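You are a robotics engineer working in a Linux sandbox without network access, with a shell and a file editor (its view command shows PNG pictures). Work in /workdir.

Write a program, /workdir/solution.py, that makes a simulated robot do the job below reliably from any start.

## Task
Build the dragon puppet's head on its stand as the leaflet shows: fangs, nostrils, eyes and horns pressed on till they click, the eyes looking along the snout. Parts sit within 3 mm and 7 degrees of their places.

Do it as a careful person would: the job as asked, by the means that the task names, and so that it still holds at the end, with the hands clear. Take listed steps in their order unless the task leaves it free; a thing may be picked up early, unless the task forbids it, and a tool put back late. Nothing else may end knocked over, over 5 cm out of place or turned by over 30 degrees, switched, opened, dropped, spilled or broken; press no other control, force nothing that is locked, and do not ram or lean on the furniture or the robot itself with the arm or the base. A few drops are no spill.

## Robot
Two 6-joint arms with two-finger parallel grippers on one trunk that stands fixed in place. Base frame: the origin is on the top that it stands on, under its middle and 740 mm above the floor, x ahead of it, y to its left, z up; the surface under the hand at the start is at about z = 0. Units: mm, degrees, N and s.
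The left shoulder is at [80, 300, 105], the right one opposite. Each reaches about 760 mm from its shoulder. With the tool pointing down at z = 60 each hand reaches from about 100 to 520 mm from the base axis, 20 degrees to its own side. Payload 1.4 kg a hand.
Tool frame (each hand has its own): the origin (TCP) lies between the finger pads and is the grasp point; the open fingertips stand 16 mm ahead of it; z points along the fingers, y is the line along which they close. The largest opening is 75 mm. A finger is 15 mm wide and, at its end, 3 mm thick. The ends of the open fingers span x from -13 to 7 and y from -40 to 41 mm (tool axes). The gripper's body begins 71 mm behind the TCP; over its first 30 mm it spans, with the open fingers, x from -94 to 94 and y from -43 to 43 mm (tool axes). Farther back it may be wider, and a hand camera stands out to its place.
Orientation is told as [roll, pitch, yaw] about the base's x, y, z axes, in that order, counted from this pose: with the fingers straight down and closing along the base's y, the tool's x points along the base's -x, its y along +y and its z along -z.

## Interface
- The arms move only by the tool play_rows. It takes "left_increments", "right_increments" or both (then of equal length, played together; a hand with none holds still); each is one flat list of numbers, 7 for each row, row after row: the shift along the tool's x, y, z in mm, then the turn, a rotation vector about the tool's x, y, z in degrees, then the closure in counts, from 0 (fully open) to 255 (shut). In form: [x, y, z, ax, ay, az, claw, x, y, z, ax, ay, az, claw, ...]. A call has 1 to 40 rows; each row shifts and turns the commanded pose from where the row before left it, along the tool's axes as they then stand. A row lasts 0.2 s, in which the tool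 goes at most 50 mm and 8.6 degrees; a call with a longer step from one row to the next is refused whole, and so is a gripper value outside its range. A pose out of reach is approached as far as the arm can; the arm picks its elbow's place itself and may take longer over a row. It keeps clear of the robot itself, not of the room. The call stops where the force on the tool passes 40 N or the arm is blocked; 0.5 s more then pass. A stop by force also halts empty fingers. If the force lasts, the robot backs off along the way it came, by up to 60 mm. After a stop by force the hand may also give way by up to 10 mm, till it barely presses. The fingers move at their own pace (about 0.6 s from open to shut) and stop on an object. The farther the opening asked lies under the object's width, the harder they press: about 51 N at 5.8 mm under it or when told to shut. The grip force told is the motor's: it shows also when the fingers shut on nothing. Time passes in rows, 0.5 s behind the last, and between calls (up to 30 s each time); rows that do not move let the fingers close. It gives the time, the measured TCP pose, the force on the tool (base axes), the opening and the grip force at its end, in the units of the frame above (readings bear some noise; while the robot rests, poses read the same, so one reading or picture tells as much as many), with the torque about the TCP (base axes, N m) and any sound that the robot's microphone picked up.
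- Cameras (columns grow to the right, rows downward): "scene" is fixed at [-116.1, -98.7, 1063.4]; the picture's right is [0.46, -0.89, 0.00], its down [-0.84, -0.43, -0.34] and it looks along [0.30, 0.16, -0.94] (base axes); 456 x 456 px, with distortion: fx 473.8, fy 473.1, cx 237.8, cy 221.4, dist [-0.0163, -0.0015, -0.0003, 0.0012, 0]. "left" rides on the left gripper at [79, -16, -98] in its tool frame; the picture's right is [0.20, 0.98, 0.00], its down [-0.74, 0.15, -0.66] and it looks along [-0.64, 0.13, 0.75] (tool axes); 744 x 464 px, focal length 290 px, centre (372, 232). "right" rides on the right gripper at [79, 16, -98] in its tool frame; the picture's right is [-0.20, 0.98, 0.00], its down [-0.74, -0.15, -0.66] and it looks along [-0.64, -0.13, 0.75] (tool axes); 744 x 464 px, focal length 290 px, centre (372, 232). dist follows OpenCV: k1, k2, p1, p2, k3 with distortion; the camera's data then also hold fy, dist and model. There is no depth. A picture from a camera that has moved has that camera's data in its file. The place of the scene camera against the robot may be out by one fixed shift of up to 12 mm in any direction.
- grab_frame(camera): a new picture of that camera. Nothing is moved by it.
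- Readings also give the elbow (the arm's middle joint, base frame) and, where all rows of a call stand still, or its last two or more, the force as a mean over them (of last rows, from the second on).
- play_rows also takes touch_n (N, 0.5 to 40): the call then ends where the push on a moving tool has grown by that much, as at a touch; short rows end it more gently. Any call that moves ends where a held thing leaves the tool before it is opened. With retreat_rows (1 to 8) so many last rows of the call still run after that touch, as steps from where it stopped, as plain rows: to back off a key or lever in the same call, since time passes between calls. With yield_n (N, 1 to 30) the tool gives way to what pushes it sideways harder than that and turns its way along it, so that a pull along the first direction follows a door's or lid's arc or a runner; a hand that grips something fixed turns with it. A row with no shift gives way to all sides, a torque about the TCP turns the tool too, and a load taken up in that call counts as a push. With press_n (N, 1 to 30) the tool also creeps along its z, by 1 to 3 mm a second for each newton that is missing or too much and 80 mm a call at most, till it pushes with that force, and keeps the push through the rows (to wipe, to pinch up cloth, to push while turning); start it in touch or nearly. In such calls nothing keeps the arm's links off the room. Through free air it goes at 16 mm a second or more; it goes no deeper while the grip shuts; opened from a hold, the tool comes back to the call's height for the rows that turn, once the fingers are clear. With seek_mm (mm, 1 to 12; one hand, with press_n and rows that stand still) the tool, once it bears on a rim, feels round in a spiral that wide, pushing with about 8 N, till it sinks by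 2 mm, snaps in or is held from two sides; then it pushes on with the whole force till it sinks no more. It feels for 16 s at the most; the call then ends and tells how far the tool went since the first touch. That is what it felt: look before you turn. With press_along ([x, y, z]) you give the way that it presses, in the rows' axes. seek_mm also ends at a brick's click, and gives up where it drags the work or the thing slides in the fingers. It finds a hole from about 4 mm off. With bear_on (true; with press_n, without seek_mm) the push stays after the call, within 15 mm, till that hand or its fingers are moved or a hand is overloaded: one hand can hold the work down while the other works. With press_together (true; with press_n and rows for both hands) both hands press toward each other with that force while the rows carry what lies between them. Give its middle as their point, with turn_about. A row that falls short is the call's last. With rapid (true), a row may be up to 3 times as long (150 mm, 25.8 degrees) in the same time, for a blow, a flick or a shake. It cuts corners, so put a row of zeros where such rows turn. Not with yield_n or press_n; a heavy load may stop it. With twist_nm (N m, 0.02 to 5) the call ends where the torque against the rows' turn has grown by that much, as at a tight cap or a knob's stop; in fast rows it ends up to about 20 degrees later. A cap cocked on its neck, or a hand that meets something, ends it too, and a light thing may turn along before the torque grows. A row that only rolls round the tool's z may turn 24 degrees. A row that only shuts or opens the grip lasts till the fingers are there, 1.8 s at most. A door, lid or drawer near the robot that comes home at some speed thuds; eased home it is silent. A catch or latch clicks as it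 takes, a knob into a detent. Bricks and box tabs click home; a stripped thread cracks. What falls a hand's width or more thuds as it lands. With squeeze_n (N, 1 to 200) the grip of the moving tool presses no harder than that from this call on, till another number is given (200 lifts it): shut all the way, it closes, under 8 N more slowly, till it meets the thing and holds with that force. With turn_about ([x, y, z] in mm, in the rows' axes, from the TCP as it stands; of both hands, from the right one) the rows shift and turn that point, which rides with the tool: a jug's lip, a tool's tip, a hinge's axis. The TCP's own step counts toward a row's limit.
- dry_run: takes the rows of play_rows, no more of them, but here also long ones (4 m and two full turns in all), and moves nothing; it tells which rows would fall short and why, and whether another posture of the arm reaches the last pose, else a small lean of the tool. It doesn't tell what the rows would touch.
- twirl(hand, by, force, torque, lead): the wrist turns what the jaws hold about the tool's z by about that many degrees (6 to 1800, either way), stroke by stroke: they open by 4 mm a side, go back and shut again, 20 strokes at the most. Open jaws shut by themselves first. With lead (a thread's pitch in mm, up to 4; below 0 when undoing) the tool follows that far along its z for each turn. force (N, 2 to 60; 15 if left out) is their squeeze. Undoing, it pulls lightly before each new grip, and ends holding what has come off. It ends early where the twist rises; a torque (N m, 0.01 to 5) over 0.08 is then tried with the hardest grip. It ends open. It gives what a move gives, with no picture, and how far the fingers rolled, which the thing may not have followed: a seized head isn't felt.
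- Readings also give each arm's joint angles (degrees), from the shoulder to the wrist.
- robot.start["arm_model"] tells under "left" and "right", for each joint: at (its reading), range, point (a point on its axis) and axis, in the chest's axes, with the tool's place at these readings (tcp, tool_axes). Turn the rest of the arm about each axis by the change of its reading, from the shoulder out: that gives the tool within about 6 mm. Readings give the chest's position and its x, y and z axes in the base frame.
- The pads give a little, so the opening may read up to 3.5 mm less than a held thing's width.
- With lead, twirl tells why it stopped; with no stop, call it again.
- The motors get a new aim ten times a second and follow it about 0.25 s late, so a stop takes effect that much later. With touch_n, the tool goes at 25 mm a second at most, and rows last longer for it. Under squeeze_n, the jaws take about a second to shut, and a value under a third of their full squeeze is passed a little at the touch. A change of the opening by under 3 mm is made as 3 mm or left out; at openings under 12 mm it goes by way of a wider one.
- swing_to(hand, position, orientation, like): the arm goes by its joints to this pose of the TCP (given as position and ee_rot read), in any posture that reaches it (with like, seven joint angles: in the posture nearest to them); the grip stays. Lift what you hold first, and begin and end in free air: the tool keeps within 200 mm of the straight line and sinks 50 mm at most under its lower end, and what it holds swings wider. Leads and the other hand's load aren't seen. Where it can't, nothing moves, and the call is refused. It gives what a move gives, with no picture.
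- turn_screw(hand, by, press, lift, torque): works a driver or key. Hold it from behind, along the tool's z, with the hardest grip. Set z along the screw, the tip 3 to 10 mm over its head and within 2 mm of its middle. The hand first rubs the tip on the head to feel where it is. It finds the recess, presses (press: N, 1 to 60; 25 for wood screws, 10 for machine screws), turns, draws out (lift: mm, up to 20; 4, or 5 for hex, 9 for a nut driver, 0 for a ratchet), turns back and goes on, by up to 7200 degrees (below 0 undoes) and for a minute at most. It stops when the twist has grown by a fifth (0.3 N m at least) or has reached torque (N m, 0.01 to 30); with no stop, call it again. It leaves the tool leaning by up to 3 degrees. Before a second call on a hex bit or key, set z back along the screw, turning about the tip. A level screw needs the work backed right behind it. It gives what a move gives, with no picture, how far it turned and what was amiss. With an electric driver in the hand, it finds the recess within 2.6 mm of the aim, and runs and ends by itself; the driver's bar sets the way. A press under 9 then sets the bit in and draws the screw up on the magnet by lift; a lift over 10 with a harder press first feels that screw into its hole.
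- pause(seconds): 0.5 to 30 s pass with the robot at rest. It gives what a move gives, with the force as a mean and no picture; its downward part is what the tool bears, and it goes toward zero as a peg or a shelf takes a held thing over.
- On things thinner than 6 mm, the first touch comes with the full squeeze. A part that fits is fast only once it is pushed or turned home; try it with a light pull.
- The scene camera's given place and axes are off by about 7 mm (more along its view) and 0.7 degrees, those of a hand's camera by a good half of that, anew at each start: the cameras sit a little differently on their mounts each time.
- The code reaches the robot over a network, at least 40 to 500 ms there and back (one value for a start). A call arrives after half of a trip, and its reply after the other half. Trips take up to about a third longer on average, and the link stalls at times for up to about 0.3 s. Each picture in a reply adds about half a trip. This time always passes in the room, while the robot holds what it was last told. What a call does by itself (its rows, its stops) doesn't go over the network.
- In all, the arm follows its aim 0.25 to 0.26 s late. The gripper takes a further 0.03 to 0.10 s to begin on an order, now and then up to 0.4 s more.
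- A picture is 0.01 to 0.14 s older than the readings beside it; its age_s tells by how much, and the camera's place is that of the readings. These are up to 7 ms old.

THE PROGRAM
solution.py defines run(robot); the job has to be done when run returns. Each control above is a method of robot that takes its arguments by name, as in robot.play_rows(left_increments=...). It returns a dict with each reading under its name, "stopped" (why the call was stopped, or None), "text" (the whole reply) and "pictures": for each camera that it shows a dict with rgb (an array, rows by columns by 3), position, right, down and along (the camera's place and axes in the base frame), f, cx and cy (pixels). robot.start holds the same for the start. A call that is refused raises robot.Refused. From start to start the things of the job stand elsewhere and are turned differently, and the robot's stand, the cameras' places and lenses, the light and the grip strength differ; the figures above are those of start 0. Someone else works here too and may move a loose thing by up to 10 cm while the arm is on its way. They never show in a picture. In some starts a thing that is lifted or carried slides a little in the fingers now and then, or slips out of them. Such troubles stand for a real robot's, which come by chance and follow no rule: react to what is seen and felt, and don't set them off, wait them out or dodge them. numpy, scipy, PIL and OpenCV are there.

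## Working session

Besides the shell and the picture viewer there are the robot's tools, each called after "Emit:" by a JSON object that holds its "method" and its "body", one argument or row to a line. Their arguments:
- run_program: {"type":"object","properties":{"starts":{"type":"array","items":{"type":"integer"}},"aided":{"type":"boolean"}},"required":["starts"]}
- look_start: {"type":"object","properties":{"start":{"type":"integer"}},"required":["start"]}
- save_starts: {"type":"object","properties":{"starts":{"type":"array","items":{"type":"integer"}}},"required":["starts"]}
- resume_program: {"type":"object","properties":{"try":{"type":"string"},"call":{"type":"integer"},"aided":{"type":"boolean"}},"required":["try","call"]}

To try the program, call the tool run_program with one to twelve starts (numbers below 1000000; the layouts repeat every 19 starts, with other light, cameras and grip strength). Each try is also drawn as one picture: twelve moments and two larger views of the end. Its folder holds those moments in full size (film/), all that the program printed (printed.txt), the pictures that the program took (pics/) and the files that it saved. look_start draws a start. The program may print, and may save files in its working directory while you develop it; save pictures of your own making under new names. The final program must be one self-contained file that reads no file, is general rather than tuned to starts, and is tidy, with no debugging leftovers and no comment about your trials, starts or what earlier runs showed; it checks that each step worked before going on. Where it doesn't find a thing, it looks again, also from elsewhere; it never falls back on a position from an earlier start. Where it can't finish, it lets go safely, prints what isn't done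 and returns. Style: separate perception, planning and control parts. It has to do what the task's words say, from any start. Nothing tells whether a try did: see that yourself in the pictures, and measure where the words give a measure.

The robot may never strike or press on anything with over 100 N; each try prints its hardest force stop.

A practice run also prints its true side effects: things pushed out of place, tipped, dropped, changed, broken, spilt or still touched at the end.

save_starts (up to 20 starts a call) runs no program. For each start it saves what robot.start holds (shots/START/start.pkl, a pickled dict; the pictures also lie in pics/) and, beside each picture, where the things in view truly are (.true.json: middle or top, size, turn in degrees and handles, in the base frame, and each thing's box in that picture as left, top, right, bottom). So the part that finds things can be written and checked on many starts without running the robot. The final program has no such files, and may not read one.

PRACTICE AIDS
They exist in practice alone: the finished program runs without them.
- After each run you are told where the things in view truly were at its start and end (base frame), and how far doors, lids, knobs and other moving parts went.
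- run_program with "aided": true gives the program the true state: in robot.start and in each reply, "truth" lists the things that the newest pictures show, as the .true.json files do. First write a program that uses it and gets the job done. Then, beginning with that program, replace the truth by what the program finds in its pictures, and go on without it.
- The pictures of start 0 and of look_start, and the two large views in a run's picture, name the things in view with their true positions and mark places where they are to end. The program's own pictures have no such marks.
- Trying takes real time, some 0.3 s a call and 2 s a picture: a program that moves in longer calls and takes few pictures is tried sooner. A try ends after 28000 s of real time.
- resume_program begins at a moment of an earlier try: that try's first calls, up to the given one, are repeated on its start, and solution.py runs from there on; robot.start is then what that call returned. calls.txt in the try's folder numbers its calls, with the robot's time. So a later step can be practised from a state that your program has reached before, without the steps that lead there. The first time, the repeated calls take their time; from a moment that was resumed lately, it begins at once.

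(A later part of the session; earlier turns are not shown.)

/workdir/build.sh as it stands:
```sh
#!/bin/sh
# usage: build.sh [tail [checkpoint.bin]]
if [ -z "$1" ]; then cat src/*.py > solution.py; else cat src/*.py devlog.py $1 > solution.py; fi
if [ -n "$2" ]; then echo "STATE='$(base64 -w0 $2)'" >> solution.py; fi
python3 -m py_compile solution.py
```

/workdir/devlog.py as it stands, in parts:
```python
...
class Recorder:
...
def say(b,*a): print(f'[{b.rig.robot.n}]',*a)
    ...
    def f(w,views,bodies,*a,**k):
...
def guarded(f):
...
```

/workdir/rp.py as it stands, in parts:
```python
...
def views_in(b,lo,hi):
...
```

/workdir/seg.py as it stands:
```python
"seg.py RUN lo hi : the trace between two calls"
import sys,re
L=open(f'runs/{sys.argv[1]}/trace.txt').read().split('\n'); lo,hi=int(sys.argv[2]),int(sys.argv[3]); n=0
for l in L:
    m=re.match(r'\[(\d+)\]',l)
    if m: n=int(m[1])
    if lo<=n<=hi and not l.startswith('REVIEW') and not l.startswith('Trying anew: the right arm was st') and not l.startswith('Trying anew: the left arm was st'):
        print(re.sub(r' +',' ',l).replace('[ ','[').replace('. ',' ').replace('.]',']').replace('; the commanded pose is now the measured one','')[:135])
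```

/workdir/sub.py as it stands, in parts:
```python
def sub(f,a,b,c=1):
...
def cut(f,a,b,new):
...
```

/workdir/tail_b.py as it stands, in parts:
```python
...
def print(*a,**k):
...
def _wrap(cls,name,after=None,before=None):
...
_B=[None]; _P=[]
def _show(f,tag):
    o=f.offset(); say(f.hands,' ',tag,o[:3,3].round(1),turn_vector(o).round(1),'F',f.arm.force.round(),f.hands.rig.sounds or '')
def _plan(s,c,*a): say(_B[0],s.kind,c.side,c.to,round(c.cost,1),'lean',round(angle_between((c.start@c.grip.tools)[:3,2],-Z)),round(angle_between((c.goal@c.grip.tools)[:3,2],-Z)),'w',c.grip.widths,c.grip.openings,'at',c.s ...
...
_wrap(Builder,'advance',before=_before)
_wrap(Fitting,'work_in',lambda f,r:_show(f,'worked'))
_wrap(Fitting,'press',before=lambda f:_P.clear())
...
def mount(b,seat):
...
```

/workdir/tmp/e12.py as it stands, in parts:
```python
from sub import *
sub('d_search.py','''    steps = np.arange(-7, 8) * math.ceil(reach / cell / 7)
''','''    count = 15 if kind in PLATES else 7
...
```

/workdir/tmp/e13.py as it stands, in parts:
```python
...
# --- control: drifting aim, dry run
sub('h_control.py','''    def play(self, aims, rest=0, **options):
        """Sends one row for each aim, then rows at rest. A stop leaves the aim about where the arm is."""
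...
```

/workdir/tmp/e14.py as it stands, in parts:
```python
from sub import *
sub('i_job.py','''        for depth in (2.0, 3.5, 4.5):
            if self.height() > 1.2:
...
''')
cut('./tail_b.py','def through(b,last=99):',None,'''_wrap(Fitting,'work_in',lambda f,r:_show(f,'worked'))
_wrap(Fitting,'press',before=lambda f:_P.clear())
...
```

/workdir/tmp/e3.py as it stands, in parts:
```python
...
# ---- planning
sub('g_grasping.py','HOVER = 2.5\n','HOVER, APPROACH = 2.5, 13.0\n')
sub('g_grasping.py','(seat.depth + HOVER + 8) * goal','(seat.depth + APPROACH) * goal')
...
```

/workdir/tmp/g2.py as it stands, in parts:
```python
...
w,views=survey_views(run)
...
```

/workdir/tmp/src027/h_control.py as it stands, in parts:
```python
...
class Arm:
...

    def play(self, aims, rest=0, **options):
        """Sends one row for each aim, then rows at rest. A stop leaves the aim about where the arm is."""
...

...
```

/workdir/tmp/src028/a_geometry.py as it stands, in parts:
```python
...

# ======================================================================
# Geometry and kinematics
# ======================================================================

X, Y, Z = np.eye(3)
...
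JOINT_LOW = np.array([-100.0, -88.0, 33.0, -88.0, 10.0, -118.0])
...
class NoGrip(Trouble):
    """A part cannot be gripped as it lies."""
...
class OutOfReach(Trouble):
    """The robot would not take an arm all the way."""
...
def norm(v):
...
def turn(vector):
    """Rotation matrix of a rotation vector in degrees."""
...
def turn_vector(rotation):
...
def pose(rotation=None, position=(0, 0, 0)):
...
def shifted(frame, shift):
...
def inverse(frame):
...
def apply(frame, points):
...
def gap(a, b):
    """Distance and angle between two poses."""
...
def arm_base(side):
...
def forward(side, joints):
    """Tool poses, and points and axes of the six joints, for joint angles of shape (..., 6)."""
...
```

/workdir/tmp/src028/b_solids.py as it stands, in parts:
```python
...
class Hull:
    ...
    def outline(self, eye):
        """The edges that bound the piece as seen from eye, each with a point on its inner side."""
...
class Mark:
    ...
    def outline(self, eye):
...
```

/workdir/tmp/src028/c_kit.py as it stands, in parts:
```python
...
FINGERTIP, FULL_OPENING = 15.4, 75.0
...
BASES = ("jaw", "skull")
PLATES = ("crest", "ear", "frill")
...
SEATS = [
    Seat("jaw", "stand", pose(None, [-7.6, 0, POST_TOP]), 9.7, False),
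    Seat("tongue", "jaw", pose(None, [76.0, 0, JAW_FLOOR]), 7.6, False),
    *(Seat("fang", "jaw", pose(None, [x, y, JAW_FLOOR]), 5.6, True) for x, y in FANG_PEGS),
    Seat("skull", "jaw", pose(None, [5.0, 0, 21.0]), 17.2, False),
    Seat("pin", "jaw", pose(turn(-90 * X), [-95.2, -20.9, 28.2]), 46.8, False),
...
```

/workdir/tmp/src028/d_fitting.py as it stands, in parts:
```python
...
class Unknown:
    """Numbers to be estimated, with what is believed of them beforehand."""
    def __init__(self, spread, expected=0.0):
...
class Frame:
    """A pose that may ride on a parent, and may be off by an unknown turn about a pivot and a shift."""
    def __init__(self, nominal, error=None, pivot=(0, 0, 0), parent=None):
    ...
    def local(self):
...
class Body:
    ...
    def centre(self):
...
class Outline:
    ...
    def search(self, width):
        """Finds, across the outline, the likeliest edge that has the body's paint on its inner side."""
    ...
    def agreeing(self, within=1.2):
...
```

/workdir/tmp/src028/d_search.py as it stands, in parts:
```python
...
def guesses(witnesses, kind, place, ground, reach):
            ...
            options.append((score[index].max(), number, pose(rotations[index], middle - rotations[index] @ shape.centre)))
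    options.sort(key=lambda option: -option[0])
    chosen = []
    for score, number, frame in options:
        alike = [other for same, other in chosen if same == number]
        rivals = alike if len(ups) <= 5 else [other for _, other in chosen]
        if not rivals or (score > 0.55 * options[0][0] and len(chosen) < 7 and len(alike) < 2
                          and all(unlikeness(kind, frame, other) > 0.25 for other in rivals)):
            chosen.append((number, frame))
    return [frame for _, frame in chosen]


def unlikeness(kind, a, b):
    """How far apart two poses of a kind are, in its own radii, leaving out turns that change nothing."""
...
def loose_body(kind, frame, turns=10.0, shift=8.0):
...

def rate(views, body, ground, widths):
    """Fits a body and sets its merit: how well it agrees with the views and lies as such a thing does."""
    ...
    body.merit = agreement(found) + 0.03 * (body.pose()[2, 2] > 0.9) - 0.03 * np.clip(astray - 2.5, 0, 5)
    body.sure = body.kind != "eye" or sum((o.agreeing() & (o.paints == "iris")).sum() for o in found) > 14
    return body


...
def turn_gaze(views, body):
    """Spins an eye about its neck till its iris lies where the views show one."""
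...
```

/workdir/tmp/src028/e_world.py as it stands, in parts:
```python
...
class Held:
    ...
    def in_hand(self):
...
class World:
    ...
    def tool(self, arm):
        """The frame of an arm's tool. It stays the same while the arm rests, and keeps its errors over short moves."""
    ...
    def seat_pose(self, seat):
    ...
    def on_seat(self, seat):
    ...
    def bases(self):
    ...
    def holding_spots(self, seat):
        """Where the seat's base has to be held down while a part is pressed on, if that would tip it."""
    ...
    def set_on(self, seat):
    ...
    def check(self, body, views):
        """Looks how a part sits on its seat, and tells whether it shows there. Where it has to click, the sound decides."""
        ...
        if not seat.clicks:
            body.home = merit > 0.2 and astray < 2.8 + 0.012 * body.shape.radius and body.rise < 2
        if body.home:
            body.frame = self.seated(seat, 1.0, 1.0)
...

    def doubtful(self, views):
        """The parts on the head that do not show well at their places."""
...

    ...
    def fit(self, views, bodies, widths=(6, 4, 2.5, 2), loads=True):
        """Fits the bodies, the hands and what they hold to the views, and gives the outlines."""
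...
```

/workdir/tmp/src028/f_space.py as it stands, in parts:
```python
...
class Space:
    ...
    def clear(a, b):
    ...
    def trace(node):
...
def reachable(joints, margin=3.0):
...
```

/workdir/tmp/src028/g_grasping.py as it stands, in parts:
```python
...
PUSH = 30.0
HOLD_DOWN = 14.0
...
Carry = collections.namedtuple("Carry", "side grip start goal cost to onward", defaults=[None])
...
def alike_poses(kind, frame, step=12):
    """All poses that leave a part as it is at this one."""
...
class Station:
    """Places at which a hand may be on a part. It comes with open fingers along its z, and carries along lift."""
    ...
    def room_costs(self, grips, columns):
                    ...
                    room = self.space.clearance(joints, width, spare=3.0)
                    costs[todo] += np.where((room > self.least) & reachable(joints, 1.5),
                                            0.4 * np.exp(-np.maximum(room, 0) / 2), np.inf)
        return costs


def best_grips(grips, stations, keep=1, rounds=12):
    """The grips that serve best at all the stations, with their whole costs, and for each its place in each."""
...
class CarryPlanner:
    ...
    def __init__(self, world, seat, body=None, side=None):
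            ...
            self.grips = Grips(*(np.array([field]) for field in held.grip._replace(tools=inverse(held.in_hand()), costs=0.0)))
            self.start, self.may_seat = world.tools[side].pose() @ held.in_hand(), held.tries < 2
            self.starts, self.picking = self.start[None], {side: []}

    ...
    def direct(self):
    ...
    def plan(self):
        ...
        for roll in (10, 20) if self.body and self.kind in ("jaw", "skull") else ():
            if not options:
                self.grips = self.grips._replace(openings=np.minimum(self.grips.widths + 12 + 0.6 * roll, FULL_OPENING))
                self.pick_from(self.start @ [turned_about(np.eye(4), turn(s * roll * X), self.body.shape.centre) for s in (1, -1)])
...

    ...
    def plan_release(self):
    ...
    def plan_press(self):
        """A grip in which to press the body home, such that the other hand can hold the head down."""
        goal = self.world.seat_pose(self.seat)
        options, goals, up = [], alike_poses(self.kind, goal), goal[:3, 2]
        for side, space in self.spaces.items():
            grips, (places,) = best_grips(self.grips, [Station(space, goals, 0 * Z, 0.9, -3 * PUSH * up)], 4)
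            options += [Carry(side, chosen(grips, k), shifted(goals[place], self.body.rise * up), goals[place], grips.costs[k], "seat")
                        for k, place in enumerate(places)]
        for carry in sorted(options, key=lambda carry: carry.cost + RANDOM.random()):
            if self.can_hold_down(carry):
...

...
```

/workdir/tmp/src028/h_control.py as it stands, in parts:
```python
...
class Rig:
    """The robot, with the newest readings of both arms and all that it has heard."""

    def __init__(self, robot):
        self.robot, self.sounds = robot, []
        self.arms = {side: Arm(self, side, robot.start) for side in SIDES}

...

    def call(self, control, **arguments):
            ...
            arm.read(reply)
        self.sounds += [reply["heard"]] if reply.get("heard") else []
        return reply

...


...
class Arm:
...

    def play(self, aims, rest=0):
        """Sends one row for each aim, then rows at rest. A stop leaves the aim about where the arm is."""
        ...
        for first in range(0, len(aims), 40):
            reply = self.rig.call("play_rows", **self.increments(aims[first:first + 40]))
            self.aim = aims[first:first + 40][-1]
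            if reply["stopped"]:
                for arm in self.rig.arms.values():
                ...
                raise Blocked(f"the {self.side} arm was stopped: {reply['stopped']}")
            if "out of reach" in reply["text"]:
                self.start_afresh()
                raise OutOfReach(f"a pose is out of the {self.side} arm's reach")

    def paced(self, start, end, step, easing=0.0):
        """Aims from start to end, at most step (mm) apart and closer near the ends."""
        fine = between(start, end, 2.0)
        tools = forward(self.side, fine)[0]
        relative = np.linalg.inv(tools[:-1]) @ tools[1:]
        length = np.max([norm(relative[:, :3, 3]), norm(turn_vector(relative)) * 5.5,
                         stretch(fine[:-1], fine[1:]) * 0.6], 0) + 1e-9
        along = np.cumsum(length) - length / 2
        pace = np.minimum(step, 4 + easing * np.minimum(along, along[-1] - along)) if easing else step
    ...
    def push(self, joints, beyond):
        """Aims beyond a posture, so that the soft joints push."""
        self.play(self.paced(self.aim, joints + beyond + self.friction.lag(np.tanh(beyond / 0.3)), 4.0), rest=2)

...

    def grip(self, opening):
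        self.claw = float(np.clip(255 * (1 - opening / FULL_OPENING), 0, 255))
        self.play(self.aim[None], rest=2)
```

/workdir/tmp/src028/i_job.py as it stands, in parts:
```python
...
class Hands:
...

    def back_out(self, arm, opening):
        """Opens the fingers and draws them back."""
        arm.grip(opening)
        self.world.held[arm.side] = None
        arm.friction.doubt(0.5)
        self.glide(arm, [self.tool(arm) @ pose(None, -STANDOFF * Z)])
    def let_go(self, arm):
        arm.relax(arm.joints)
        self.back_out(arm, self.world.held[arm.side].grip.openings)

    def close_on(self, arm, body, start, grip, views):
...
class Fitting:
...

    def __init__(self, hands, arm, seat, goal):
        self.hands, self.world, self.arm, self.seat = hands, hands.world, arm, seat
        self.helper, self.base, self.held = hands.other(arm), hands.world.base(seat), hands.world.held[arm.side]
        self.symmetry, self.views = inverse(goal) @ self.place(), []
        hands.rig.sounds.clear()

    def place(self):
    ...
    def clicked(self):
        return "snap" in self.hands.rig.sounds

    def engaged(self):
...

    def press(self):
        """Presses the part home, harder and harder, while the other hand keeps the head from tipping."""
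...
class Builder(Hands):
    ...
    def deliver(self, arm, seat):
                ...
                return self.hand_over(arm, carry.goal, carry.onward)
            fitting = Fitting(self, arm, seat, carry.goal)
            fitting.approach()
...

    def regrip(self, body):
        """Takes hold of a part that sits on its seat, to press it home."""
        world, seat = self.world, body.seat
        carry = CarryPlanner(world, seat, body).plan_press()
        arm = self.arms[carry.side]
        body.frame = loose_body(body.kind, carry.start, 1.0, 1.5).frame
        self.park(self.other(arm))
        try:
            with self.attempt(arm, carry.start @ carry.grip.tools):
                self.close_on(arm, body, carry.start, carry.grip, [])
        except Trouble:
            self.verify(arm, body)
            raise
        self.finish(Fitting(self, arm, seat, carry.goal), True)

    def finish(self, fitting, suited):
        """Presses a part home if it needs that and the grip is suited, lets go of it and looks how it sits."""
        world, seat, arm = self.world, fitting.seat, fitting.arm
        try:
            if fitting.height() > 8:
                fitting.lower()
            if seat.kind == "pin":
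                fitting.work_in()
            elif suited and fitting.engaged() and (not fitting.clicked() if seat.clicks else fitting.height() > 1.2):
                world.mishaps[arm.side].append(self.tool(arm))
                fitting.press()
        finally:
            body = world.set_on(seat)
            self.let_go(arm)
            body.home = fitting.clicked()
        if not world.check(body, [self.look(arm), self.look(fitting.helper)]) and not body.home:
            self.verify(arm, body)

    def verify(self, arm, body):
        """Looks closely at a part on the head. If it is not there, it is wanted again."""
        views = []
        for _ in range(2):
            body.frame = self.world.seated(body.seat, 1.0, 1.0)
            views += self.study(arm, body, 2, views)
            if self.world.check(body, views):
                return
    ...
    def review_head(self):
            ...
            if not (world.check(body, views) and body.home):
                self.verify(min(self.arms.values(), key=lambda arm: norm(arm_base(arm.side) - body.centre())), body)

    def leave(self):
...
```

```bash
cd /workdir && sed -n 60,178p src/e_world.py; grep -n -A14 "^class Body" src/*.py | cut -d- -f3-; grep -n -A22 "^def best_start" src/d_fitting.py | cut -d- -f2-; grep -n "^import\|^from" src/a_geometry.py
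```

```text
def find_mat(views):
    """The mat's pose from pictures that together show most of it. It is the bluest thing, whatever the exposure."""
    def matlike(points):
        shares = np.max([blueness(view, points) / felt for view, felt in zip(views, felts)], 0)
        warmth = np.min([blueness(view, points) for view in views], 0)
        return np.clip(4 * shares - 1.2, 0, 1) - 0.5 * (warmth < -0.35) - 0.05

    cell = 4.0
    flat = grid(np.arange(0, 760, cell), np.arange(-800, 800, cell), [MAT_TOP])[:, :, 0]
    felts = [max(np.percentile(blueness(view, flat), 95), 0.1) for view in views]
    blue = cv2.morphologyEx((matlike(flat) > 0.5).astype(np.uint8), cv2.MORPH_OPEN, np.ones((9, 9)))
    if blue.sum() * cell ** 2 < 1.2 * MAT_HALF.prod():
        raise Trouble("the mat is not in sight")
    middle, best = flat[blue > 0].mean(0), []
    for yaw in range(-30, 31, 2):
        points = middle + (flat - [380, 0, MAT_TOP]) @ turn(yaw * Z).T
        fit = cv2.blur(matlike(points), tuple(int(2 * half / cell) for half in MAT_HALF[::-1]))
        best.append((fit.max(), yaw, points[np.unravel_index(fit.argmax(), fit.shape)]))
    _, yaw, centre = max(best, key=lambda option: option[0])
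    mat = Body("mat", SHAPES["mat"], Frame(pose(turn(yaw * Z), centre), Unknown([0.01, 0.01, 3, 20, 20, 0.01])))
    for view in views:
        view.bodies = [mat]
    adjust(views, [mat], [mat.frame.error], (8, 5, 3))
    mat.frame = Frame(mat.pose(), Unknown([0.001, 0.001, 0.6, 8, 8, 0.001]))
    return mat


def seat_camera(views, errors):
    """Finds how a camera sits on its mount from where it shows the hand's own fingers."""
    fingers, options = [finger for view in views for finger in view.hand[:2]], []
    for shift in grid([-6, 0, 6], [-6, 0, 6], [-9, 0, 9]).reshape(-1, 3):
        errors.seating.value = np.r_[0, 0, 0, errors.mount[:3, :3] @ shift]
        options.append((agreement(adjust(views, fingers, [errors.seating], (12, 6, 3))), errors.seating.value))
    errors.seating.value = max(options, key=lambda option: option[0])[1]


WIDE_SEARCH = (14, 9, 6, 4, 2.5)

# How a part may have swung (degrees) and slid (mm) between the fingers.
SLIDES = np.array([(0, swing, 0, x, 0, z) for swing in (0, -11, 11) for x in (0, -5, 5) for z in (0, -5, 5)], float)


class Held:
    """A part between the fingers. They centre it and set it square, but leave it free to lie anywhere on the pads."""

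    def __init__(self, kind, in_hand, grip):
        meant = inverse(grip.tools)
        pivot = grip.tools[:3, 3] + grip.tools[:3, :3] @ [0, 0, 9.0]
        if kind in SPUN and abs(grip.tools[2, 1]) < 0.5:
            square = turn_onto(in_hand[:3, 2], in_hand[:3, 2] * [1, 0, 1])
        else:
            square = np.eye(3) if kind == "eye" else turn_onto(in_hand[:3, :3] @ grip.tools[:3, 1], Y)
        frame = turned_about(in_hand, square, apply(in_hand, pivot))
        if kind in TURNED:
            pivot = (EYE_MIDDLE if kind == "eye" else pivot * Z)
        self.nominal = shifted(frame, (apply(meant, pivot) - apply(frame, pivot)) * Y)
        self.kind, self.grip, self.pivot, self.carry, self.tries = kind, grip, pivot, None, 0
        lean, swing = {"eye": (1.5, 1.5), "fang": (0.8, 0.7), "nostril": (0.8, 0.7)}.get(kind, (0.8, 3.0))
        self.error = Unknown([lean, swing, lean, 1.5, 0.3, 1.5])

    def body(self, tool):
        return Body(self.kind, SHAPES[self.kind], Frame(self.nominal, self.error, self.pivot, tool))

    def in_hand(self):
        return Frame(self.nominal, self.error, self.pivot).local()


class World:
    """The things on the table and the arms' errors, as far as the pictures have told."""

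    def __init__(self, start):
        self.errors = {side: ArmErrors(side, inverse(read_pose(start, side)) @ camera_pose(start["pictures"][side]))
                       for side in SIDES}
        self.gains = {camera: np.ones(3, np.float32) for camera in SIDES + ("scene",)}
        self.furniture = [fixed("table", SHAPES["table"], np.eye(4)), fixed("arm", MAST, np.eye(4))]
        self.pedestals = {side: Body("arm", PEDESTAL, Frame(pose(None, arm_base(side) * [1, 1, 0]), parent=errors.ground))
                          for side, errors in self.errors.items()}
        self.mat = self.stand = None
        self.landmarks, self.walls, self.blocks, self.unexplored, self.loose, self.built = [], [], [], [], [], []
        self.held, self.tools, self.trails, self.mirages = {side: None for side in SIDES}, {}, [], []
        self.mishaps = collections.defaultdict(list)

    def things(self):
        return self.furniture + self.landmarks + self.loose + self.built

    def ground(self, points):
        """The height of the flat top that things at these points would lie on. Low points pass under the head."""
        height = np.zeros(points.shape[:-1])
        for body in self.landmarks + self.built:
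            for hull in body.shape.hulls[:FLAT_TOPS.get(body.kind, 0)]:
                top = (body.pose()[2, 3] if body.seat else MAT_TOP) + hull.points[:, 2].max()
                over = (np.abs(apply(inverse(body.pose()), points) - hull.centre) < hull.half)[..., :2].all(-1)
                height[over & (top > height) & (top < np.maximum(points[..., 2], 14) + 12)] = top
        return height

    def stands_on_mat(self, body):
        return body.pose()[2, 2] > 0.995 and self.ground(apply(body.pose(), 0.8 * body.shape.points)).min() > 0

    def settling(self, body):
        """How far up a body has to go to lie on the ground, unless it stands on or in something."""
        depth = -afloat(body, self.ground)
        return depth if abs(depth) < 5 and body.shape.radius < 40 and not body.seat else 0.0

    def tool(self, arm):
        """The frame of an arm's tool. It stays the same while the arm rests, and keeps its errors over short moves."""
        last = self.tools.get(arm.side)
        if last is None or np.abs(last.joints - arm.joints).max() > 0.06:
            kept = math.exp(-stretch(last.joints, arm.joints) / 150) if last else 0.0
            self.tools[arm.side] = ToolFrame(self.errors[arm.side], arm.joints, arm.headings,
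                                             kept and kept * last.play.value, 0.13 - 0.07 * kept)
        return self.tools[arm.side]

    def space(self, side, other=None, without=()):
        """What an arm has to keep clear of, the other arm too if that is given."""
        bodies = self.things() + self.walls + self.blocks + self.unexplored + [self.pedestals[OTHER[side]]]
        if other is not None:
            bodies += self.arm_and_load(other)
src/d_fitting.py:130:class Body:
    """A shape at a place.

    A part also has the merit with which it was recognised, and tells whether its pose is sure,
    on which seat it sits, how far it stands out of that and whether it is home there.
    """
    merit, sure, seat, rise, home = 0.0, True, None, 0.0, False

    def __init__(self, kind, shape, frame):
        self.kind, self.shape, self.frame = kind, shape, frame

    def pose(self):
        return self.frame.pose()

    def centre(self):
385:def best_start(views, bodies, error, starts, widths=(10, 6, 4, 2.5)):
    """Fits an error from several starts. Another than the first is believed only if it is clearly better."""
    believed, options = error.expected, []
    for start in starts:
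        error.expected = error.value = believed + start
        found = adjust(views, bodies, [error], widths, most=150)
        options.append((sum((o.trust * o.agreeing() - 0.15).sum() for o in found), error.value))
    support, value = max(options, key=lambda option: option[0])
    if support > 1.3 * max(options[0][0], 0) + 6:
        error.expected = error.value = value
    else:
        error.expected, error.value = believed, options[0][1]


def gone(found, view, body):
    """Whether a view that should show a body shows nothing of it."""
    own = [outline for outline in found if outline.view is view and outline.body is body]
    return sum(len(outline.trust) for outline in own) > 15 and agreement(own) < 0.04


def agreement(found):
    """The share of the outlines that lies on edges of the right paint."""
    return sum((o.trust * o.agreeing()).sum() for o in found) / (2 + sum(len(o.trust) for o in found))
6:import collections
7:import contextlib
8:import functools
9:import itertools
10:import math
12:import cv2
13:import numpy as np
14:from scipy.spatial import ConvexHull, cKDTree
15:from scipy.spatial.transform import Rotation
```

```bash
cd /workdir && sed -n 178,240p src/e_world.py; python3 seg.py 030_start8 150 330 | cut -c1-115; python3 tr.py 030_start8 244 270 fang jaw | cut -c1-60 | head -20; grep -h -B3 "no clear path\|no room for a hand" runs/030_start{5,7,8,12,13,16,17}/trace.txt | grep "^\[\|Trying" | sed 's/  */ /g' | cut -c1-100
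```

```text
            bodies += self.arm_and_load(other)
        return Space(self.errors[side], [body for body in bodies if body not in without], self.mishaps[side])

    def arm_and_load(self, arm):
        return arm_bodies(self.tool(arm), arm.opening) + self.loads(arm.side, self.tool(arm))

    def loads(self, side, tool):
        return [self.held[side].body(tool)] if self.held[side] else []

    def base(self, seat):
        return next(body for body in self.landmarks + self.built if body.kind == seat.base)

    def seat_pose(self, seat):
        return self.base(seat).pose() @ seat.pose

    def lying(self, kind):
        return [body for body in self.loose if body.kind == kind]

    def on_seat(self, seat):
        return next((body for body in self.built if body.seat is seat), None)

    def done(self, seat):
        return bool(self.on_seat(seat) and self.on_seat(seat).home)

    def bases(self):
        return [body for body in self.built if body.kind in BASES]

    def head_astray(self):
        errors = [body.frame.error for body in self.bases() if body.home]
        return any(np.abs(error.value - error.expected).max() > 2.8 for error in errors)

    def refit_stand(self, views):
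        """Finds anew where the stand is, with the head on it."""
        self.stand.frame.error.hold([0.01, 0.01, 5, 10, 10, 0.01])
        for body in self.bases():
            body.frame.error.value = body.frame.error.expected = np.zeros(6)
        adjust(views, [self.stand] + self.bases(), [self.stand.frame.error] + [view.tool.play for view in views], WIDE_SEARCH)
        self.fit(views, self.bases())
        for body in self.bases():
            body.frame.error.expected = body.frame.error.value

    def holding_spots(self, seat):
        """Where the seat's base has to be held down while a part is pressed on, if that would tip it."""
        beyond = apply(inverse(self.stand.pose()), self.seat_pose(seat)[:3, 3])[0]
        return HOLDS[seat.base, np.sign(beyond)] if abs(beyond) > 66 and seat.kind != "pin" else []

    def take(self, side, body, held):
        self.loose, self.built = ([other for other in bodies if other is not body] for bodies in (self.loose, self.built))
        self.held[side] = held

    def lose(self, side, place):
        self.held[side] = None
        self.trails.append(place)

    def focus_on(self, seat):
        return None if seat.kind in BASES else self.seat_pose(seat)[:3, 3]

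    def set_on(self, seat):
        self.built.append(Body(seat.kind, SHAPES[seat.kind], self.seated(seat, 1.0, 1.0)))
        self.built[-1].seat = seat
        return self.built[-1]

    def seated(self, seat, turns, shift):
[156] found [0.44 0.46] [0.8 0.1 -0.1 -0.1 0.1 -1.4]
[168] aligned [-0.5 -0.4 10.1] [0.4 0.2 -0 ] F [-1 1 -1] 
[170] lowered [-0.5 -0.7 0.5] [-0.2 0.2 0 ] F [2 -2 3] 
[172] inserted [-1 -0.7 -0.7] [-1.5 -0.4 0.1] F [2 -2 3] 
CHECK tongue 0.42 [2.6 1.7 -0.4 -2.3 -0.5 -2.1] 4.8 [0.3 -0.1 -0 -0.3 -0.7 0.2]
[177] tongue left seat 4.0 lean 7 7 w 15.8 29.8 at [372 17 83] to [372 17 83]
CHECK tongue 0.44 [0.6 0.4 -0.3 0.2 0.1 0.5] 1.1 [-0.3 -0.2 -0 -0.7 -0.2 0.2]
[204] fang left seat 2.8 lean 27 26 w 12.0 26.0 at [251 23 10] to [388 -3 83]
[221] found [0.29 0.3 ] [-0.1 -0.1 0.1 1.5 0.2 3.5]
[245] aligned [1.4 0.9 7.9] [0.2 -0.3 0.3] F [-1 2 -0] 
[246] lowered [-0.6 -0.8 1.9] [-0.3 0.2 0.1] F [0 0 2] 
[248] inserted [-0.6 -0.6 2.6] [-0.7 0.3 0.1] F [0 0 2] 
[253] AFRESH left
Trying anew: a pose is out of the left arm's reach.
[258] AFRESH left
[260] fang right seat 3.1 lean 17 17 w 12.0 26.0 at [388 -3 82] to [388 -3 82]
CHECK fang 0.03 [0 0.1 -0 0.5 0 -0.7] 0.8 [-0.3 -0.1 0.2 -0.3 0.6 0.1]
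CHECK fang 0.03 [0.6 1.2 0 -0 -0.1 -1.9] 2.1 [-0.2 -0.2 0.3 -0.1 0.3 0.5]
[285] FORGET fang
Trying anew: the fang is not in the grip.
[293] fang left ground 9.3 lean 21 43 w 12.0 26.0 at [287 237 16] to [349 289 12]
[323] fang left seat 5.4 lean 12 12 w 12.0 21.0 at [349 290 10] to [387 -3 83]
244 217,146,15y-21t90 285,241,15y21t90 246,188,15y2t90 387,-
246 217,146,15y-21t90 285,241,15y21t90 246,188,15y2t90 389,-
251 217,146,15y-21t90 285,241,15y21t90 246,188,15y2t90 390,-
252 217,146,15y-21t90 285,241,15y21t90 246,188,15y2t90 396,-
253 217,146,15y-21t90 285,241,15y21t90 246,188,15y2t90 396,-
255 217,146,15y-21t90 285,241,15y21t90 246,188,15y2t90 396,-
256 217,146,15y-21t90 285,241,15y21t90 246,188,15y2t90 440,-
257 217,146,15y-21t90 285,241,15y21t90 246,188,15y2t90 440,-
258 217,146,15y-21t90 285,241,15y21t90 246,188,15y2t90 440,-
[912] aligned [0.2 0.5 9.8] [ 0.4 -0.1 -0. ] F [1. 2. 1.] 
[913] lowered [ 0.5 -0.1 1.7] [-0.5 -0.6 0.1] F [2. 1. 2.] 
[915] inserted [-0.1 -0.3 1.9] [-0.5 -0.1 0.1] F [2. 1. 2.] 
Trying anew: there is no room for a hand to push.
[1363] frill left seat 3.7 lean 17 17 w 4.0 18.0 at [383. 71. 133.] to [383. 71. 133.]
Trying anew: no clear path.
[1369] frill right seat 3.8 lean 90 90 w 4.0 18.0 at [384. 71. 133.] to [384. 71. 133.]
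Trying anew: no clear path.
[1375] frill left seat 4.5 lean 90 90 w 4.0 18.0 at [384. 71. 134.] to [384. 71. 134.]
Trying anew: no clear path.
```

```bash
cd /workdir && cat > tmp/e15.py <<'E'
from sub import *
sub('a_geometry.py','import math\n','import math\nimport re\n')
# control
sub('h_control.py','''            reply = self.rig.call("play_rows", **self.increments(aims[first:first + 40]))
            self.aim = aims[first:first + 40][-1]
''','''            sent = np.vstack([self.aim, aims[first:first + 40]])
            reply = self.rig.call("play_rows", **self.increments(sent[1:]))
            self.aim = sent[-1]
''')
sub('h_control.py','''            if "out of reach" in reply["text"]:
                self.start_afresh()
                raise OutOfReach(f"a pose is out of the {self.side} arm's reach")
''','''            if "out of reach" in reply["text"]:
                self.cut_short(sent, reply["text"])
                raise OutOfReach(f"a pose is out of the {self.side} arm's reach")

    def cut_short(self, sent, text):
        """Finds the aim anew after a row has fallen short. If the arm pushes, the aim still lies beyond it."""
        told = re.search(r"out of reach.*?row (\\d+).*?short by ([\\d.]+) mm", text)
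        if not told or self.strain() < 0:
            return self.start_afresh()
        before, meant = row = sent[int(told[1]) - 1:][:2]
        self.aim = meant + (before - meant) * min(float(told[2]) / (gap(*forward(self.side, row)[0])[0] + 1e-6), 1)
''')
sub('h_control.py','''        """Aims beyond a posture, so that the soft joints push."""
        self.play(self.paced(self.aim, joints + beyond + self.friction.lag(np.tanh(beyond / 0.3)), 4.0), rest=2)''',
'''        """Aims beyond a posture, so that the soft joints push. Its rows are long enough to be told of if they are cut."""
        self.play(self.paced(self.aim, joints + beyond + self.friction.lag(np.tanh(beyond / 0.3)), 11.0), rest=2)''')
sub('h_control.py','''        self.sounds += [reply["heard"]] if reply.get("heard") else []
''','''        self.clicks += "snap" in str(reply.get("heard"))
''')
sub('h_control.py','''    """The robot, with the newest readings of both arms and all that it has heard."""''','''    """The robot, with the newest readings of both arms and the number of clicks that it has heard."""''')
sub('h_control.py','self.robot, self.sounds = robot, []','self.robot, self.clicks = robot, 0')
sub('h_control.py','''    def play(self, aims, rest=0):''','''    def play(self, aims, rest=0, **options):''')
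sub('h_control.py','''**self.increments(sent[1:]))''','''**self.increments(sent[1:]), **options)''')
sub('h_control.py','''    def grip(self, opening):
        self.claw = float(np.clip(255 * (1 - opening / FULL_OPENING), 0, 255))
        self.play(self.aim[None], rest=2)''','''    def grip(self, opening, squeeze=200):
        self.claw = float(np.clip(255 * (1 - opening / FULL_OPENING), 0, 255))
        self.play(self.aim[None], rest=2, squeeze_n=squeeze)''')
# job
sub('i_job.py','''    def back_out(self, arm, opening):
        """Opens the fingers and draws them back."""
        arm.grip(opening)
        self.world.held[arm.side] = None
''','''    def back_out(self, arm, opening, squeeze=200):
        """Opens the fingers and draws them back."""
        self.world.held[arm.side] = None
        try:
            arm.grip(opening, squeeze)
        except Blocked:
            arm.grip(opening)
''')
sub('i_job.py','''        arm.relax(arm.joints)
        self.back_out(arm, self.world.held[arm.side].grip.openings)
''','''        """Takes the strain out of an arm and opens its fingers. A plate tips easily, so the squeeze is eased first."""
        held = self.world.held[arm.side]
        arm.relax(arm.joints)
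        if held.kind in PLATES:
            arm.grip(0, 2)
        self.back_out(arm, held.grip.openings, 2 if held.kind in PLATES else 200)
''')
sub('i_job.py','''    def __init__(self, hands, arm, seat, goal):
''','''    def __init__(self, hands, arm, seat, goal, clicks):
        """clicks is the number that have been heard before one of this part."""
''')
sub('i_job.py','''        self.symmetry, self.views = inverse(goal) @ self.place(), []
        hands.rig.sounds.clear()
''','''        self.symmetry, self.views, self.clicks = inverse(goal) @ self.place(), [], clicks
''')
sub('i_job.py','''        return "snap" in self.hands.rig.sounds
''','''        return self.hands.rig.clicks > self.clicks
''')
cut('i_job.py','    def press(self):','\n\n# ======================================================================\n# The job','''    def turn_true(self):
        """Spins an eye on its peg till it looks along the snout."""
        for _ in range(3):
            if abs(turn_vector(self.offset())[2]) > 1.5:
                self.hands.glide(self.arm, [self.tool_at(self.height())], step=2)

    def press(self):
        """Presses the part home, harder and harder, while the other hand keeps the head from tipping or keeps away."""
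        hands, spots = self.hands, self.world.holding_spots(self.seat)
        with contextlib.ExitStack() as stack:
            with contextlib.suppress(() if self.seat.clicks and len(spots) else NoWay):
                if len(spots):
                    stack.enter_context(hands.bearing_on(self.helper, self.base, spots, -Z, HOLD_DOWN))
                else:
                    hands.park(self.helper)
            point, to_go = apply(hands.tool(self.arm) @ self.held.in_hand(), self.held.pivot), max(self.height(), 0)
            push = stack.enter_context(hands.pushing(self.arm, point, -self.place()[:3, 2], min(to_go, 4.0)))
            for force in (7, 12, 17, 22, 27, 31, 34) if self.seat.clicks else (6, 10, 14, 18):
                sunk = push(force) - to_go
                if self.clicked() or sunk > (3 + 0.7 * force if self.seat.clicks else 0.25 * force):
                    return
''')
sub('i_job.py','fitting = Fitting(self, arm, seat, carry.goal)','fitting = Fitting(self, arm, seat, carry.goal, self.rig.clicks)')
cut('i_job.py','    def regrip(self, body):','    def verify(self, arm, body):','''    def regrip(self, body):
        """Takes hold of a part that sits on its seat, to set it right and press it home."""
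        world, seat, clicks = self.world, body.seat, self.rig.clicks - body.home
        if body.kind == "eye" and not body.home:
            self.check_gaze(body, [])
        carry = CarryPlanner(world, seat, body).plan_press()
        arm = self.arms[carry.side]
        body.frame = loose_body(body.kind, carry.start, 1.0, 1.5).frame
        self.park(self.other(arm))
        try:
            with self.attempt(arm, carry.start @ carry.grip.tools):
                self.close_on(arm, body, carry.start, carry.grip, [])
        except Trouble:
            self.verify(arm, body)
            raise
        self.finish(Fitting(self, arm, seat, carry.goal, clicks), True)

    def finish(self, fitting, suited):
        """Presses a part home if it needs that and the grip is suited, lets go of it and looks how it sits."""
        world, seat, arm = self.world, fitting.seat, fitting.arm
        try:
            if fitting.height() > 8:
                fitting.lower()
            if seat.kind == "eye" and fitting.engaged():
                fitting.turn_true()
            if seat.kind == "pin":
                fitting.work_in()
            elif suited and fitting.engaged() and (not fitting.clicked() if seat.clicks else fitting.height() > 1.2):
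                world.mishaps[arm.side].append(self.tool(arm))
                fitting.press()
        except OutOfReach:
            self.park(fitting.helper)
        finally:
            body = world.set_on(seat)
            body.home = fitting.clicked()
            self.let_go(arm)
        if not world.check(body, [self.look(arm), self.look(fitting.helper)]) and not body.home:
            self.verify(arm, body)

    def nearer_arm(self, body):
        return min(self.arms.values(), key=lambda arm: norm(arm_base(arm.side) - body.centre()))

    def check_gaze(self, eye, views):
        """Finds which way an eye on the head looks, with more views till its iris shows."""
        for arm in [self.nearer_arm(eye), self.other(self.nearer_arm(eye))] * 2:
            if views and self.world.find_gaze(eye, views):
                return
            views = views + self.study(arm, eye, 2, views)

''')
sub('i_job.py','''                self.verify(min(self.arms.values(), key=lambda arm: norm(arm_base(arm.side) - body.centre())), body)
''','''                self.verify(self.nearer_arm(body), body)
        for eye in [body for body in world.built if body.kind == "eye"]:
            self.check_gaze(eye, views)
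''')
# world
sub('d_fitting.py','''    on which seat it sits, how far it stands out of that and whether it is home there.
    """
    merit, sure, seat, rise, home = 0.0, True, None, 0.0, False''','''    on which seat it sits, how far it stands out of that and is spun on it, and whether it is home there.
    """
    merit, sure, seat, rise, spin, home = 0.0, True, None, 0.0, 0.0, False''')
sub('e_world.py','''        return bool(self.on_seat(seat) and self.on_seat(seat).home)
''','''        body = self.on_seat(seat)
        return bool(body and body.home and abs(body.spin) < 4.5)
''')
sub('e_world.py','''        self.mishaps = collections.defaultdict(list)
''','''        self.mishaps, self.releases = collections.defaultdict(list), collections.Counter()
''')
sub('e_world.py','''        self.built[-1].seat = seat
''','''        self.built[-1].seat = seat
        self.releases[id(seat)] += 1
''')
sub('e_world.py','''            body.home = merit > 0.2 and astray < 2.8 + 0.012 * body.shape.radius and body.rise < 2
''','''            # A plate that keeps tipping over within the play of its slot is left so.
            play = 2.8 if seat.kind in PLATES and self.releases[id(seat)] > 2 else 0.0
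            body.home = merit > 0.2 and astray < 2.8 + 0.012 * body.shape.radius + play and body.rise < 2
''')
sub('e_world.py','''    def doubtful(self, views):''','''    def find_gaze(self, eye, views):
        """Finds by how much an eye is spun on its peg, and tells whether the views show that."""
        base, before = self.base(eye.seat), eye.frame
        self.fit(views, [eye, base])
        spun = inverse(base.pose()) @ turn_gaze(views, eye).pose()
        eye.frame = Frame(spun, Unknown([1, 1, 10, 1, 1, 1]), eye.shape.centre, base.frame)
        sure = iris_points(self.fit(views, [eye], (4, 2.5, 2))) > 24
        if sure:
            eye.spin = turn_vector(inverse(eye.seat.pose) @ eye.frame.local())[2]
        else:
            eye.frame = before
        return sure

    def doubtful(self, views):''')
sub('d_search.py','''def rate(views, body, ground, widths):''','''def iris_points(found):
    return sum((outline.agreeing() & (outline.paints == "iris")).sum() for outline in found)


def rate(views, body, ground, widths):''')
sub('d_search.py','''sum((o.agreeing() & (o.paints == "iris")).sum() for o in found) > 14''','''iris_points(found) > 14''')
sub('d_search.py','''    options.sort(key=lambda option: -option[0])
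    chosen = []
    for score, number, frame in options:
        alike = [other for same, other in chosen if same == number]
        rivals = alike if len(ups) <= 5 else [other for _, other in chosen]
        if not rivals or (score > 0.55 * options[0][0] and len(chosen) < 7 and len(alike) < 2
                          and all(unlikeness(kind, frame, other) > 0.25 for other in rivals)):
''','''    options.sort(key=lambda option: -option[0])
    chosen = []
    for score, number, frame in options:
        alike = [other for same, other in chosen if same == number]
        rivals = alike if len(ups) <= 5 or number == 0 else [other for _, other in chosen]
        wanted = len(alike) < 3 if kind in BASES and number == 0 else len(chosen) < 7 and len(alike) < 2
        if not rivals or wanted and score > 0.55 * options[0][0] and all(unlikeness(kind, frame, o) > 0.25 for o in rivals):
''')
# planning
sub('g_grasping.py','''                    costs[todo] += np.where((room > self.least) & reachable(joints, 1.5),
                                            0.4 * np.exp(-np.maximum(room, 0) / 2), np.inf)
''','''                    drawback = 0.4 * np.exp(-np.maximum(room, 0) / 2) + 1.5 * np.exp((JOINT_LOW[2] - joints[:, 2]) / 6)
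                    costs[todo] += np.where((room > self.least) & reachable(joints, 1.5 if self.least > 0 else -1.5), drawback, np.inf)
''')
sub('g_grasping.py','''            self.start, self.may_seat = world.tools[side].pose() @ held.in_hand(), held.tries < 2
''','''            self.start, self.may_seat, self.tries = world.tools[side].pose() @ held.in_hand(), held.tries < 2, held.tries
''')
sub('g_grasping.py','''        if not options:
            raise NoGrip(''','''        if not options and not self.body:
            self.may_seat = self.tries < 5
            options = self.direct() or [self.plan_release()]
        if not options:
            raise NoGrip(''')
sub('g_grasping.py','''        """A grip in which to press the body home, such that the other hand can hold the head down."""
        goal = self.world.seat_pose(self.seat)
        options, goals, up = [], alike_poses(self.kind, goal), goal[:3, 2]
        for side, space in self.spaces.items():
            grips, (places,) = best_grips(self.grips, [Station(space, goals, 0 * Z, 0.9, -3 * PUSH * up)], 4)
            options += [Carry(side, chosen(grips, k), shifted(goals[place], self.body.rise * up), goals[place], grips.costs[k], "seat")
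                        for k, place in enumerate(places)]
''','''        """A grip in which to set the body right and press it home, such that the other hand can hold the head down."""
        goal = self.world.seat_pose(self.seat)
        options, goals, up = [], alike_poses(self.kind, goal), goal[:3, 2]
        starts = goals @ pose(turn(self.body.spin * Z), self.body.rise * Z)
        for side, space in self.spaces.items():
            stations = [Station(space, goals, 0 * Z, 0.9, -3 * PUSH * up)] + [Station(space, starts, 0 * Z)] * bool(self.body.spin)
            grips, (places, *_) = best_grips(self.grips, stations, 4)
            options += [Carry(side, chosen(grips, k), starts[place], goals[place], grips.costs[k], "seat")
                        for k, place in enumerate(places)]
''')
sub('./tail_b.py',"f.hands.rig.sounds or ''","'CLICK'*f.clicked()")
sub('./tail_b.py',"_wrap(Fitting,'work_in'","_wrap(World,'find_gaze',lambda w,r,e,v:say(_B[0],'GAZE',r,round(e.spin,1),len(v)))\n_wrap(Fitting,'turn_true',lambda f,r:_show(f,'turned'))\n_wrap(Arm,'cut_short',lambda a,r,*k:say(_B[0],'CUT',a.side,a.short_of(a.aim).round()))\n_wrap(Fitting,'work_in'")
E
PYTHONPATH=.:$PYTHONPATH python3 tmp/e15.py && ./build.sh tail_b.py && python3 lint.py | tail -20; grep -n "tongue" src/c_kit.py | head
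```

```text
undefined set()
unused {'finger_shape', 'run'}
unused methods []
unused attrs set()
long lines 11
120:    "tongue": Shape([Hull(slab(-61.7, 61.7, 7.9, 0, 9.1, 2, 7.4, 0.6, 0.6), "red")],
164:    "tongue": Looks(("red",), rolled(0, 90), [0], [5, 12]),
180:LOOK_ALIKES = (("skull",), ("jaw",), ("tongue",), ("frill",), ("crest",), ("ear",), ("pin", "horn"), ("nostril",),
187:    Seat("tongue", "jaw", pose(None, [76.0, 0, JAW_FLOOR]), 7.6, False),
215:    "tongue": [Zone(Y, 15.8, patch((-14, 14), 0, (1, 8)), 26, 0), Zone(Y, 15.8, patch((-58, 50), 0, (1, 8)), 22, 1.5),
233:SHOULDERS = {"tongue": 0, "fang": 0, "pin": 46.8, "nostril": 0, "eye": 0, "horn": 0, "crest": 9.6, "ear": 9.6, "frill": 9.6}
241:RESTS = {"jaw": [(Z, 0)], "skull": [(*leaning(-4.6), 0)], "tongue": [(Z, 0)], "pin": [(*leaning(84), 20)],
249:    if kind == "tongue":
```

```bash
cd /workdir && python3 - <<'E'
from sub import *
sub('e_world.py','self.releases[id(seat)] += 1','self.releases[seat.kind] += 1')
sub('e_world.py','self.releases[id(seat)] > 2','self.releases[seat.kind] > 2')
E
ls runs/030_start7/ck_9* ; export OMP_NUM_THREADS=1 OPENBLAS_NUM_THREADS=1; cat > tmp/g3.py <<'E'
from rp import *
import sys
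for run in sys.argv[1:]:
    tr=open(f'runs/{run}/trace.txt').read().split('\n')
    n=[int(l[1:l.index(']')]) for l in tr if 'SWEPT 6' in l][-1]
    b=before(run,n-14); 
    vs=views_in(b,n-13,n); w=b.world
    if not [e for e in w.built if e.kind=='eye']: print('none'); continue
    G=type(w).find_gaze.__globals__; f=G['iris_points']; pts=[]
    G['iris_points']=lambda found:(pts.append(f(found)),pts[-1])[1]
    w.fit(vs,w.bases())
    print(run,len(vs),[(w.find_gaze(e,vs),round(e.spin,1),pts[-1]) for e in w.built if e.kind=='eye'])
    G['iris_points']=f
E
PYTHONPATH=.:$PYTHONPATH python3 tmp/g3.py 030_start{5,7,8,10,12,13,16,17,24} 2>&1 | sed 's/np\.[a-zA-Z0-9]*_*//g'; PYTHONPATH=.:$PYTHONPATH python3 tmp/g2.py 030_start15 | head -12
```

```text
runs/030_start7/ck_930_s11.bin
runs/030_start7/ck_956_s12.bin
runs/030_start7/ck_980_s12.bin
runs/030_start7/ck_989_s12.bin
runs/030_start7/ck_99_s0.bin
030_start5 6 [(, (-1.7), (45)), (, (-0.8), (64))]
030_start7 6 [(, (-15.6), (51)), (, (-0.6), (78))]
030_start8 6 [(, (1.6), (52)), (, (1.2), (83))]
030_start10 6 [(, (0.5), (92)), (, (-0.6), (100))]
030_start12 6 [(, (-1.2), (81)), (, (-1.3), (88))]
030_start13 6 [(, (-1.0), (39)), (, (0.6), (70))]
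030_start16 6 [(, 0.0, (24)), (, (-0.9), (28))]
030_start17 5 [(, 0.0, (18)), (, 0.0, (21))]
030_start24 6 [(, (-0.7), (69)), (, (1.1), (76))]
place [456. 183.   7.] 69.65081769578862
   [486. 193.  49.] [0.09 1.   0.  ] [-0.  0. -1.] -> [484. 186.  54.] [0.08 1.   0.01] [-0.08  0.02 -1.  ] 0.31 7
   [486. 193.  45.] [0.09 1.   0.  ] [-0.31  0.03 -0.95] -> [484. 185.  53.] [0.08 1.   0.01] [-0.08  0.02 -1.  ] 0.32 7
   [486. 193.  46.] [0.09 1.   0.  ] [-0.59  0.05 -0.81] -> [486. 189.  46.] [0.05 1.   0.06] [-0.56  0.08 -0.83] 0.17 7
   [486. 183.  40.] [-0.17 -0.98  0.  ] [-0.8   0.14  0.59] -> [484. 185.  41.] [-0.16 -0.99  0.03] [-0.52  0.11  0.85] 0.13 7
   [476. 193.  40.] [0.09 1.   0.  ] [ 0.81 -0.07  0.59] -> [482. 187.  31.] [0.09 1.   0.  ] [ 0.65 -0.06  0.76] 0.11 7
   [486. 193.  45.] [0.09 1.   0.  ] [ 0.31 -0.03 -0.95] -> [483. 188.  48.] [ 0.09  1.   -0.03] [ 0.51 -0.07 -0.86] 0.25 7
   [486. 183.  44.] [-0.17 -0.98  0.  ] [-0.58  0.1   0.81] -> [483. 184.  44.] [-0.12 -0.99  0.01] [0.09 0.   1.  ] 0.64 7
   [486. 183.  41.] [-0.17 -0.98  0.  ] [0. 0. 1.] -> [483. 184.  44.] [-0.12 -0.99  0.01] [0.09 0.   1.  ] 0.66 7
   [486. 203.  41.] [0.17 0.98 0.  ] [0. 0. 1.] -> [484. 206.  47.] [0.08 1.   0.01] [-0.05 -0.    1.  ] 0.2 7
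   [496. 213.  41.] [0.34 0.94 0.  ] [0. 0. 1.] -> [489. 206.  42.] [0.27 0.96 0.05] [ 0.05 -0.06  1.  ] 0.05 7
place [519. 294.   2.] 69.65081769578862
```

```bash
cd /workdir && cat tail_b.py > tail_x.py && cat >> tail_x.py <<'E'
def _x(b,extra):
    b.rig.clicks=0; b.world.releases=collections.Counter(); _B[0]=b
    eye=b.world.on_seat(SEATS[11]); b.check_gaze(eye,[])
    if abs(eye.spin)<5: eye.spin=-12.0
    b.comes_off(b.regrip,eye); b.check_gaze(b.world.on_seat(SEATS[11]),[])
    for k in (13,14): b.mount(SEATS[k])
    b.mount(SEATS[17]); builtins.print(*_EV)
run=guarded(_x)
E
./build.sh tail_x.py runs/030_start7/ck_956_s12.bin
```

```text
(no output)
```

Emit:
{"method": "resume_program", "body": {
  "try": "030_start7",
  "call": 956,
  "aided": true
}}

```text
start 7: the program ran to its end; ended at 2360 s after 145 calls; force stops 0; side effects: none; picture: runs/031_start7/film.png
truly, at the start (base frame, mm): lower jaw middle [345.0, 372.0, 28.0], turned -90.0 degrees; red tongue middle [255.0, 425.0, 14.0], turned -90.0 degrees; dragon skull middle [440.0, 379.0, 44.0], turned -90.0 degrees; yellow locking pin middle [292.0, -15.0, 15.0], turned -166.0 degrees; orange snout crest middle [410.0, -145.0, 31.0], turned -90.0 degrees; red neck frill middle [465.0, -195.0, 48.0], turned -90.0 degrees; purple ear middle [410.0, -220.0, 36.0], turned -90.0 degrees; purple ear middle [410.0, -270.0, 36.0], turned -90.0 degrees; white fang middle [287.0, 322.0, 15.0], turned 30.0 degrees; white fang middle [250.0, 215.0, 18.0], turned -90.0 degrees; white fang middle [212.0, 329.0, 15.0], turned 28.0 degrees; lime nostril middle [375.0, -326.0, 15.0], turned 51.0 degrees; round eye middle [89.0, -164.0, 13.0], turned -78.0 degrees; yellow horn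 middle [219.0, -319.0, 16.0], turned -168.0 degrees; lime nostril middle [222.0, -249.0, 15.0], turned -53.0 degrees; round eye middle [319.0, -116.0, 22.0], turned -144.0 degrees
truly, at the end (base frame, mm): lower jaw middle [370.0, 87.0, 83.0], turned -90.0 degrees; dragon skull middle [371.0, 92.0, 117.0], turned -90.0 degrees; yellow locking pin middle [360.0, -8.0, 92.0], turned -90.0 degrees; orange snout crest middle [371.0, 153.0, 133.0], turned -90.0 degrees; red neck frill middle [465.0, -195.0, 48.0], turned -90.0 degrees; purple ear middle [389.0, 18.0, 156.0], turned -90.0 degrees; purple ear middle [352.0, 18.0, 156.0], turned -90.0 degrees; round eye middle [89.0, -164.0, 13.0], turned -78.0 degrees; yellow horn middle [219.0, -318.0, 15.0], turned 131.0 degrees; round eye middle [386.0, 92.0, 155.0], turned -92.0 degrees; yellow horn middle [346.0, -281.0, 15.0], turned -75.0 degrees; head stand middle [370.0, 95.0, 42.0], turned -90.0 degrees; blue felt board middle [350.0, 95.0, 15.0], turned -90.0 degrees; dragon leaflet middle [631.0, 121.0, 133.0], turned -89.0 degrees
```

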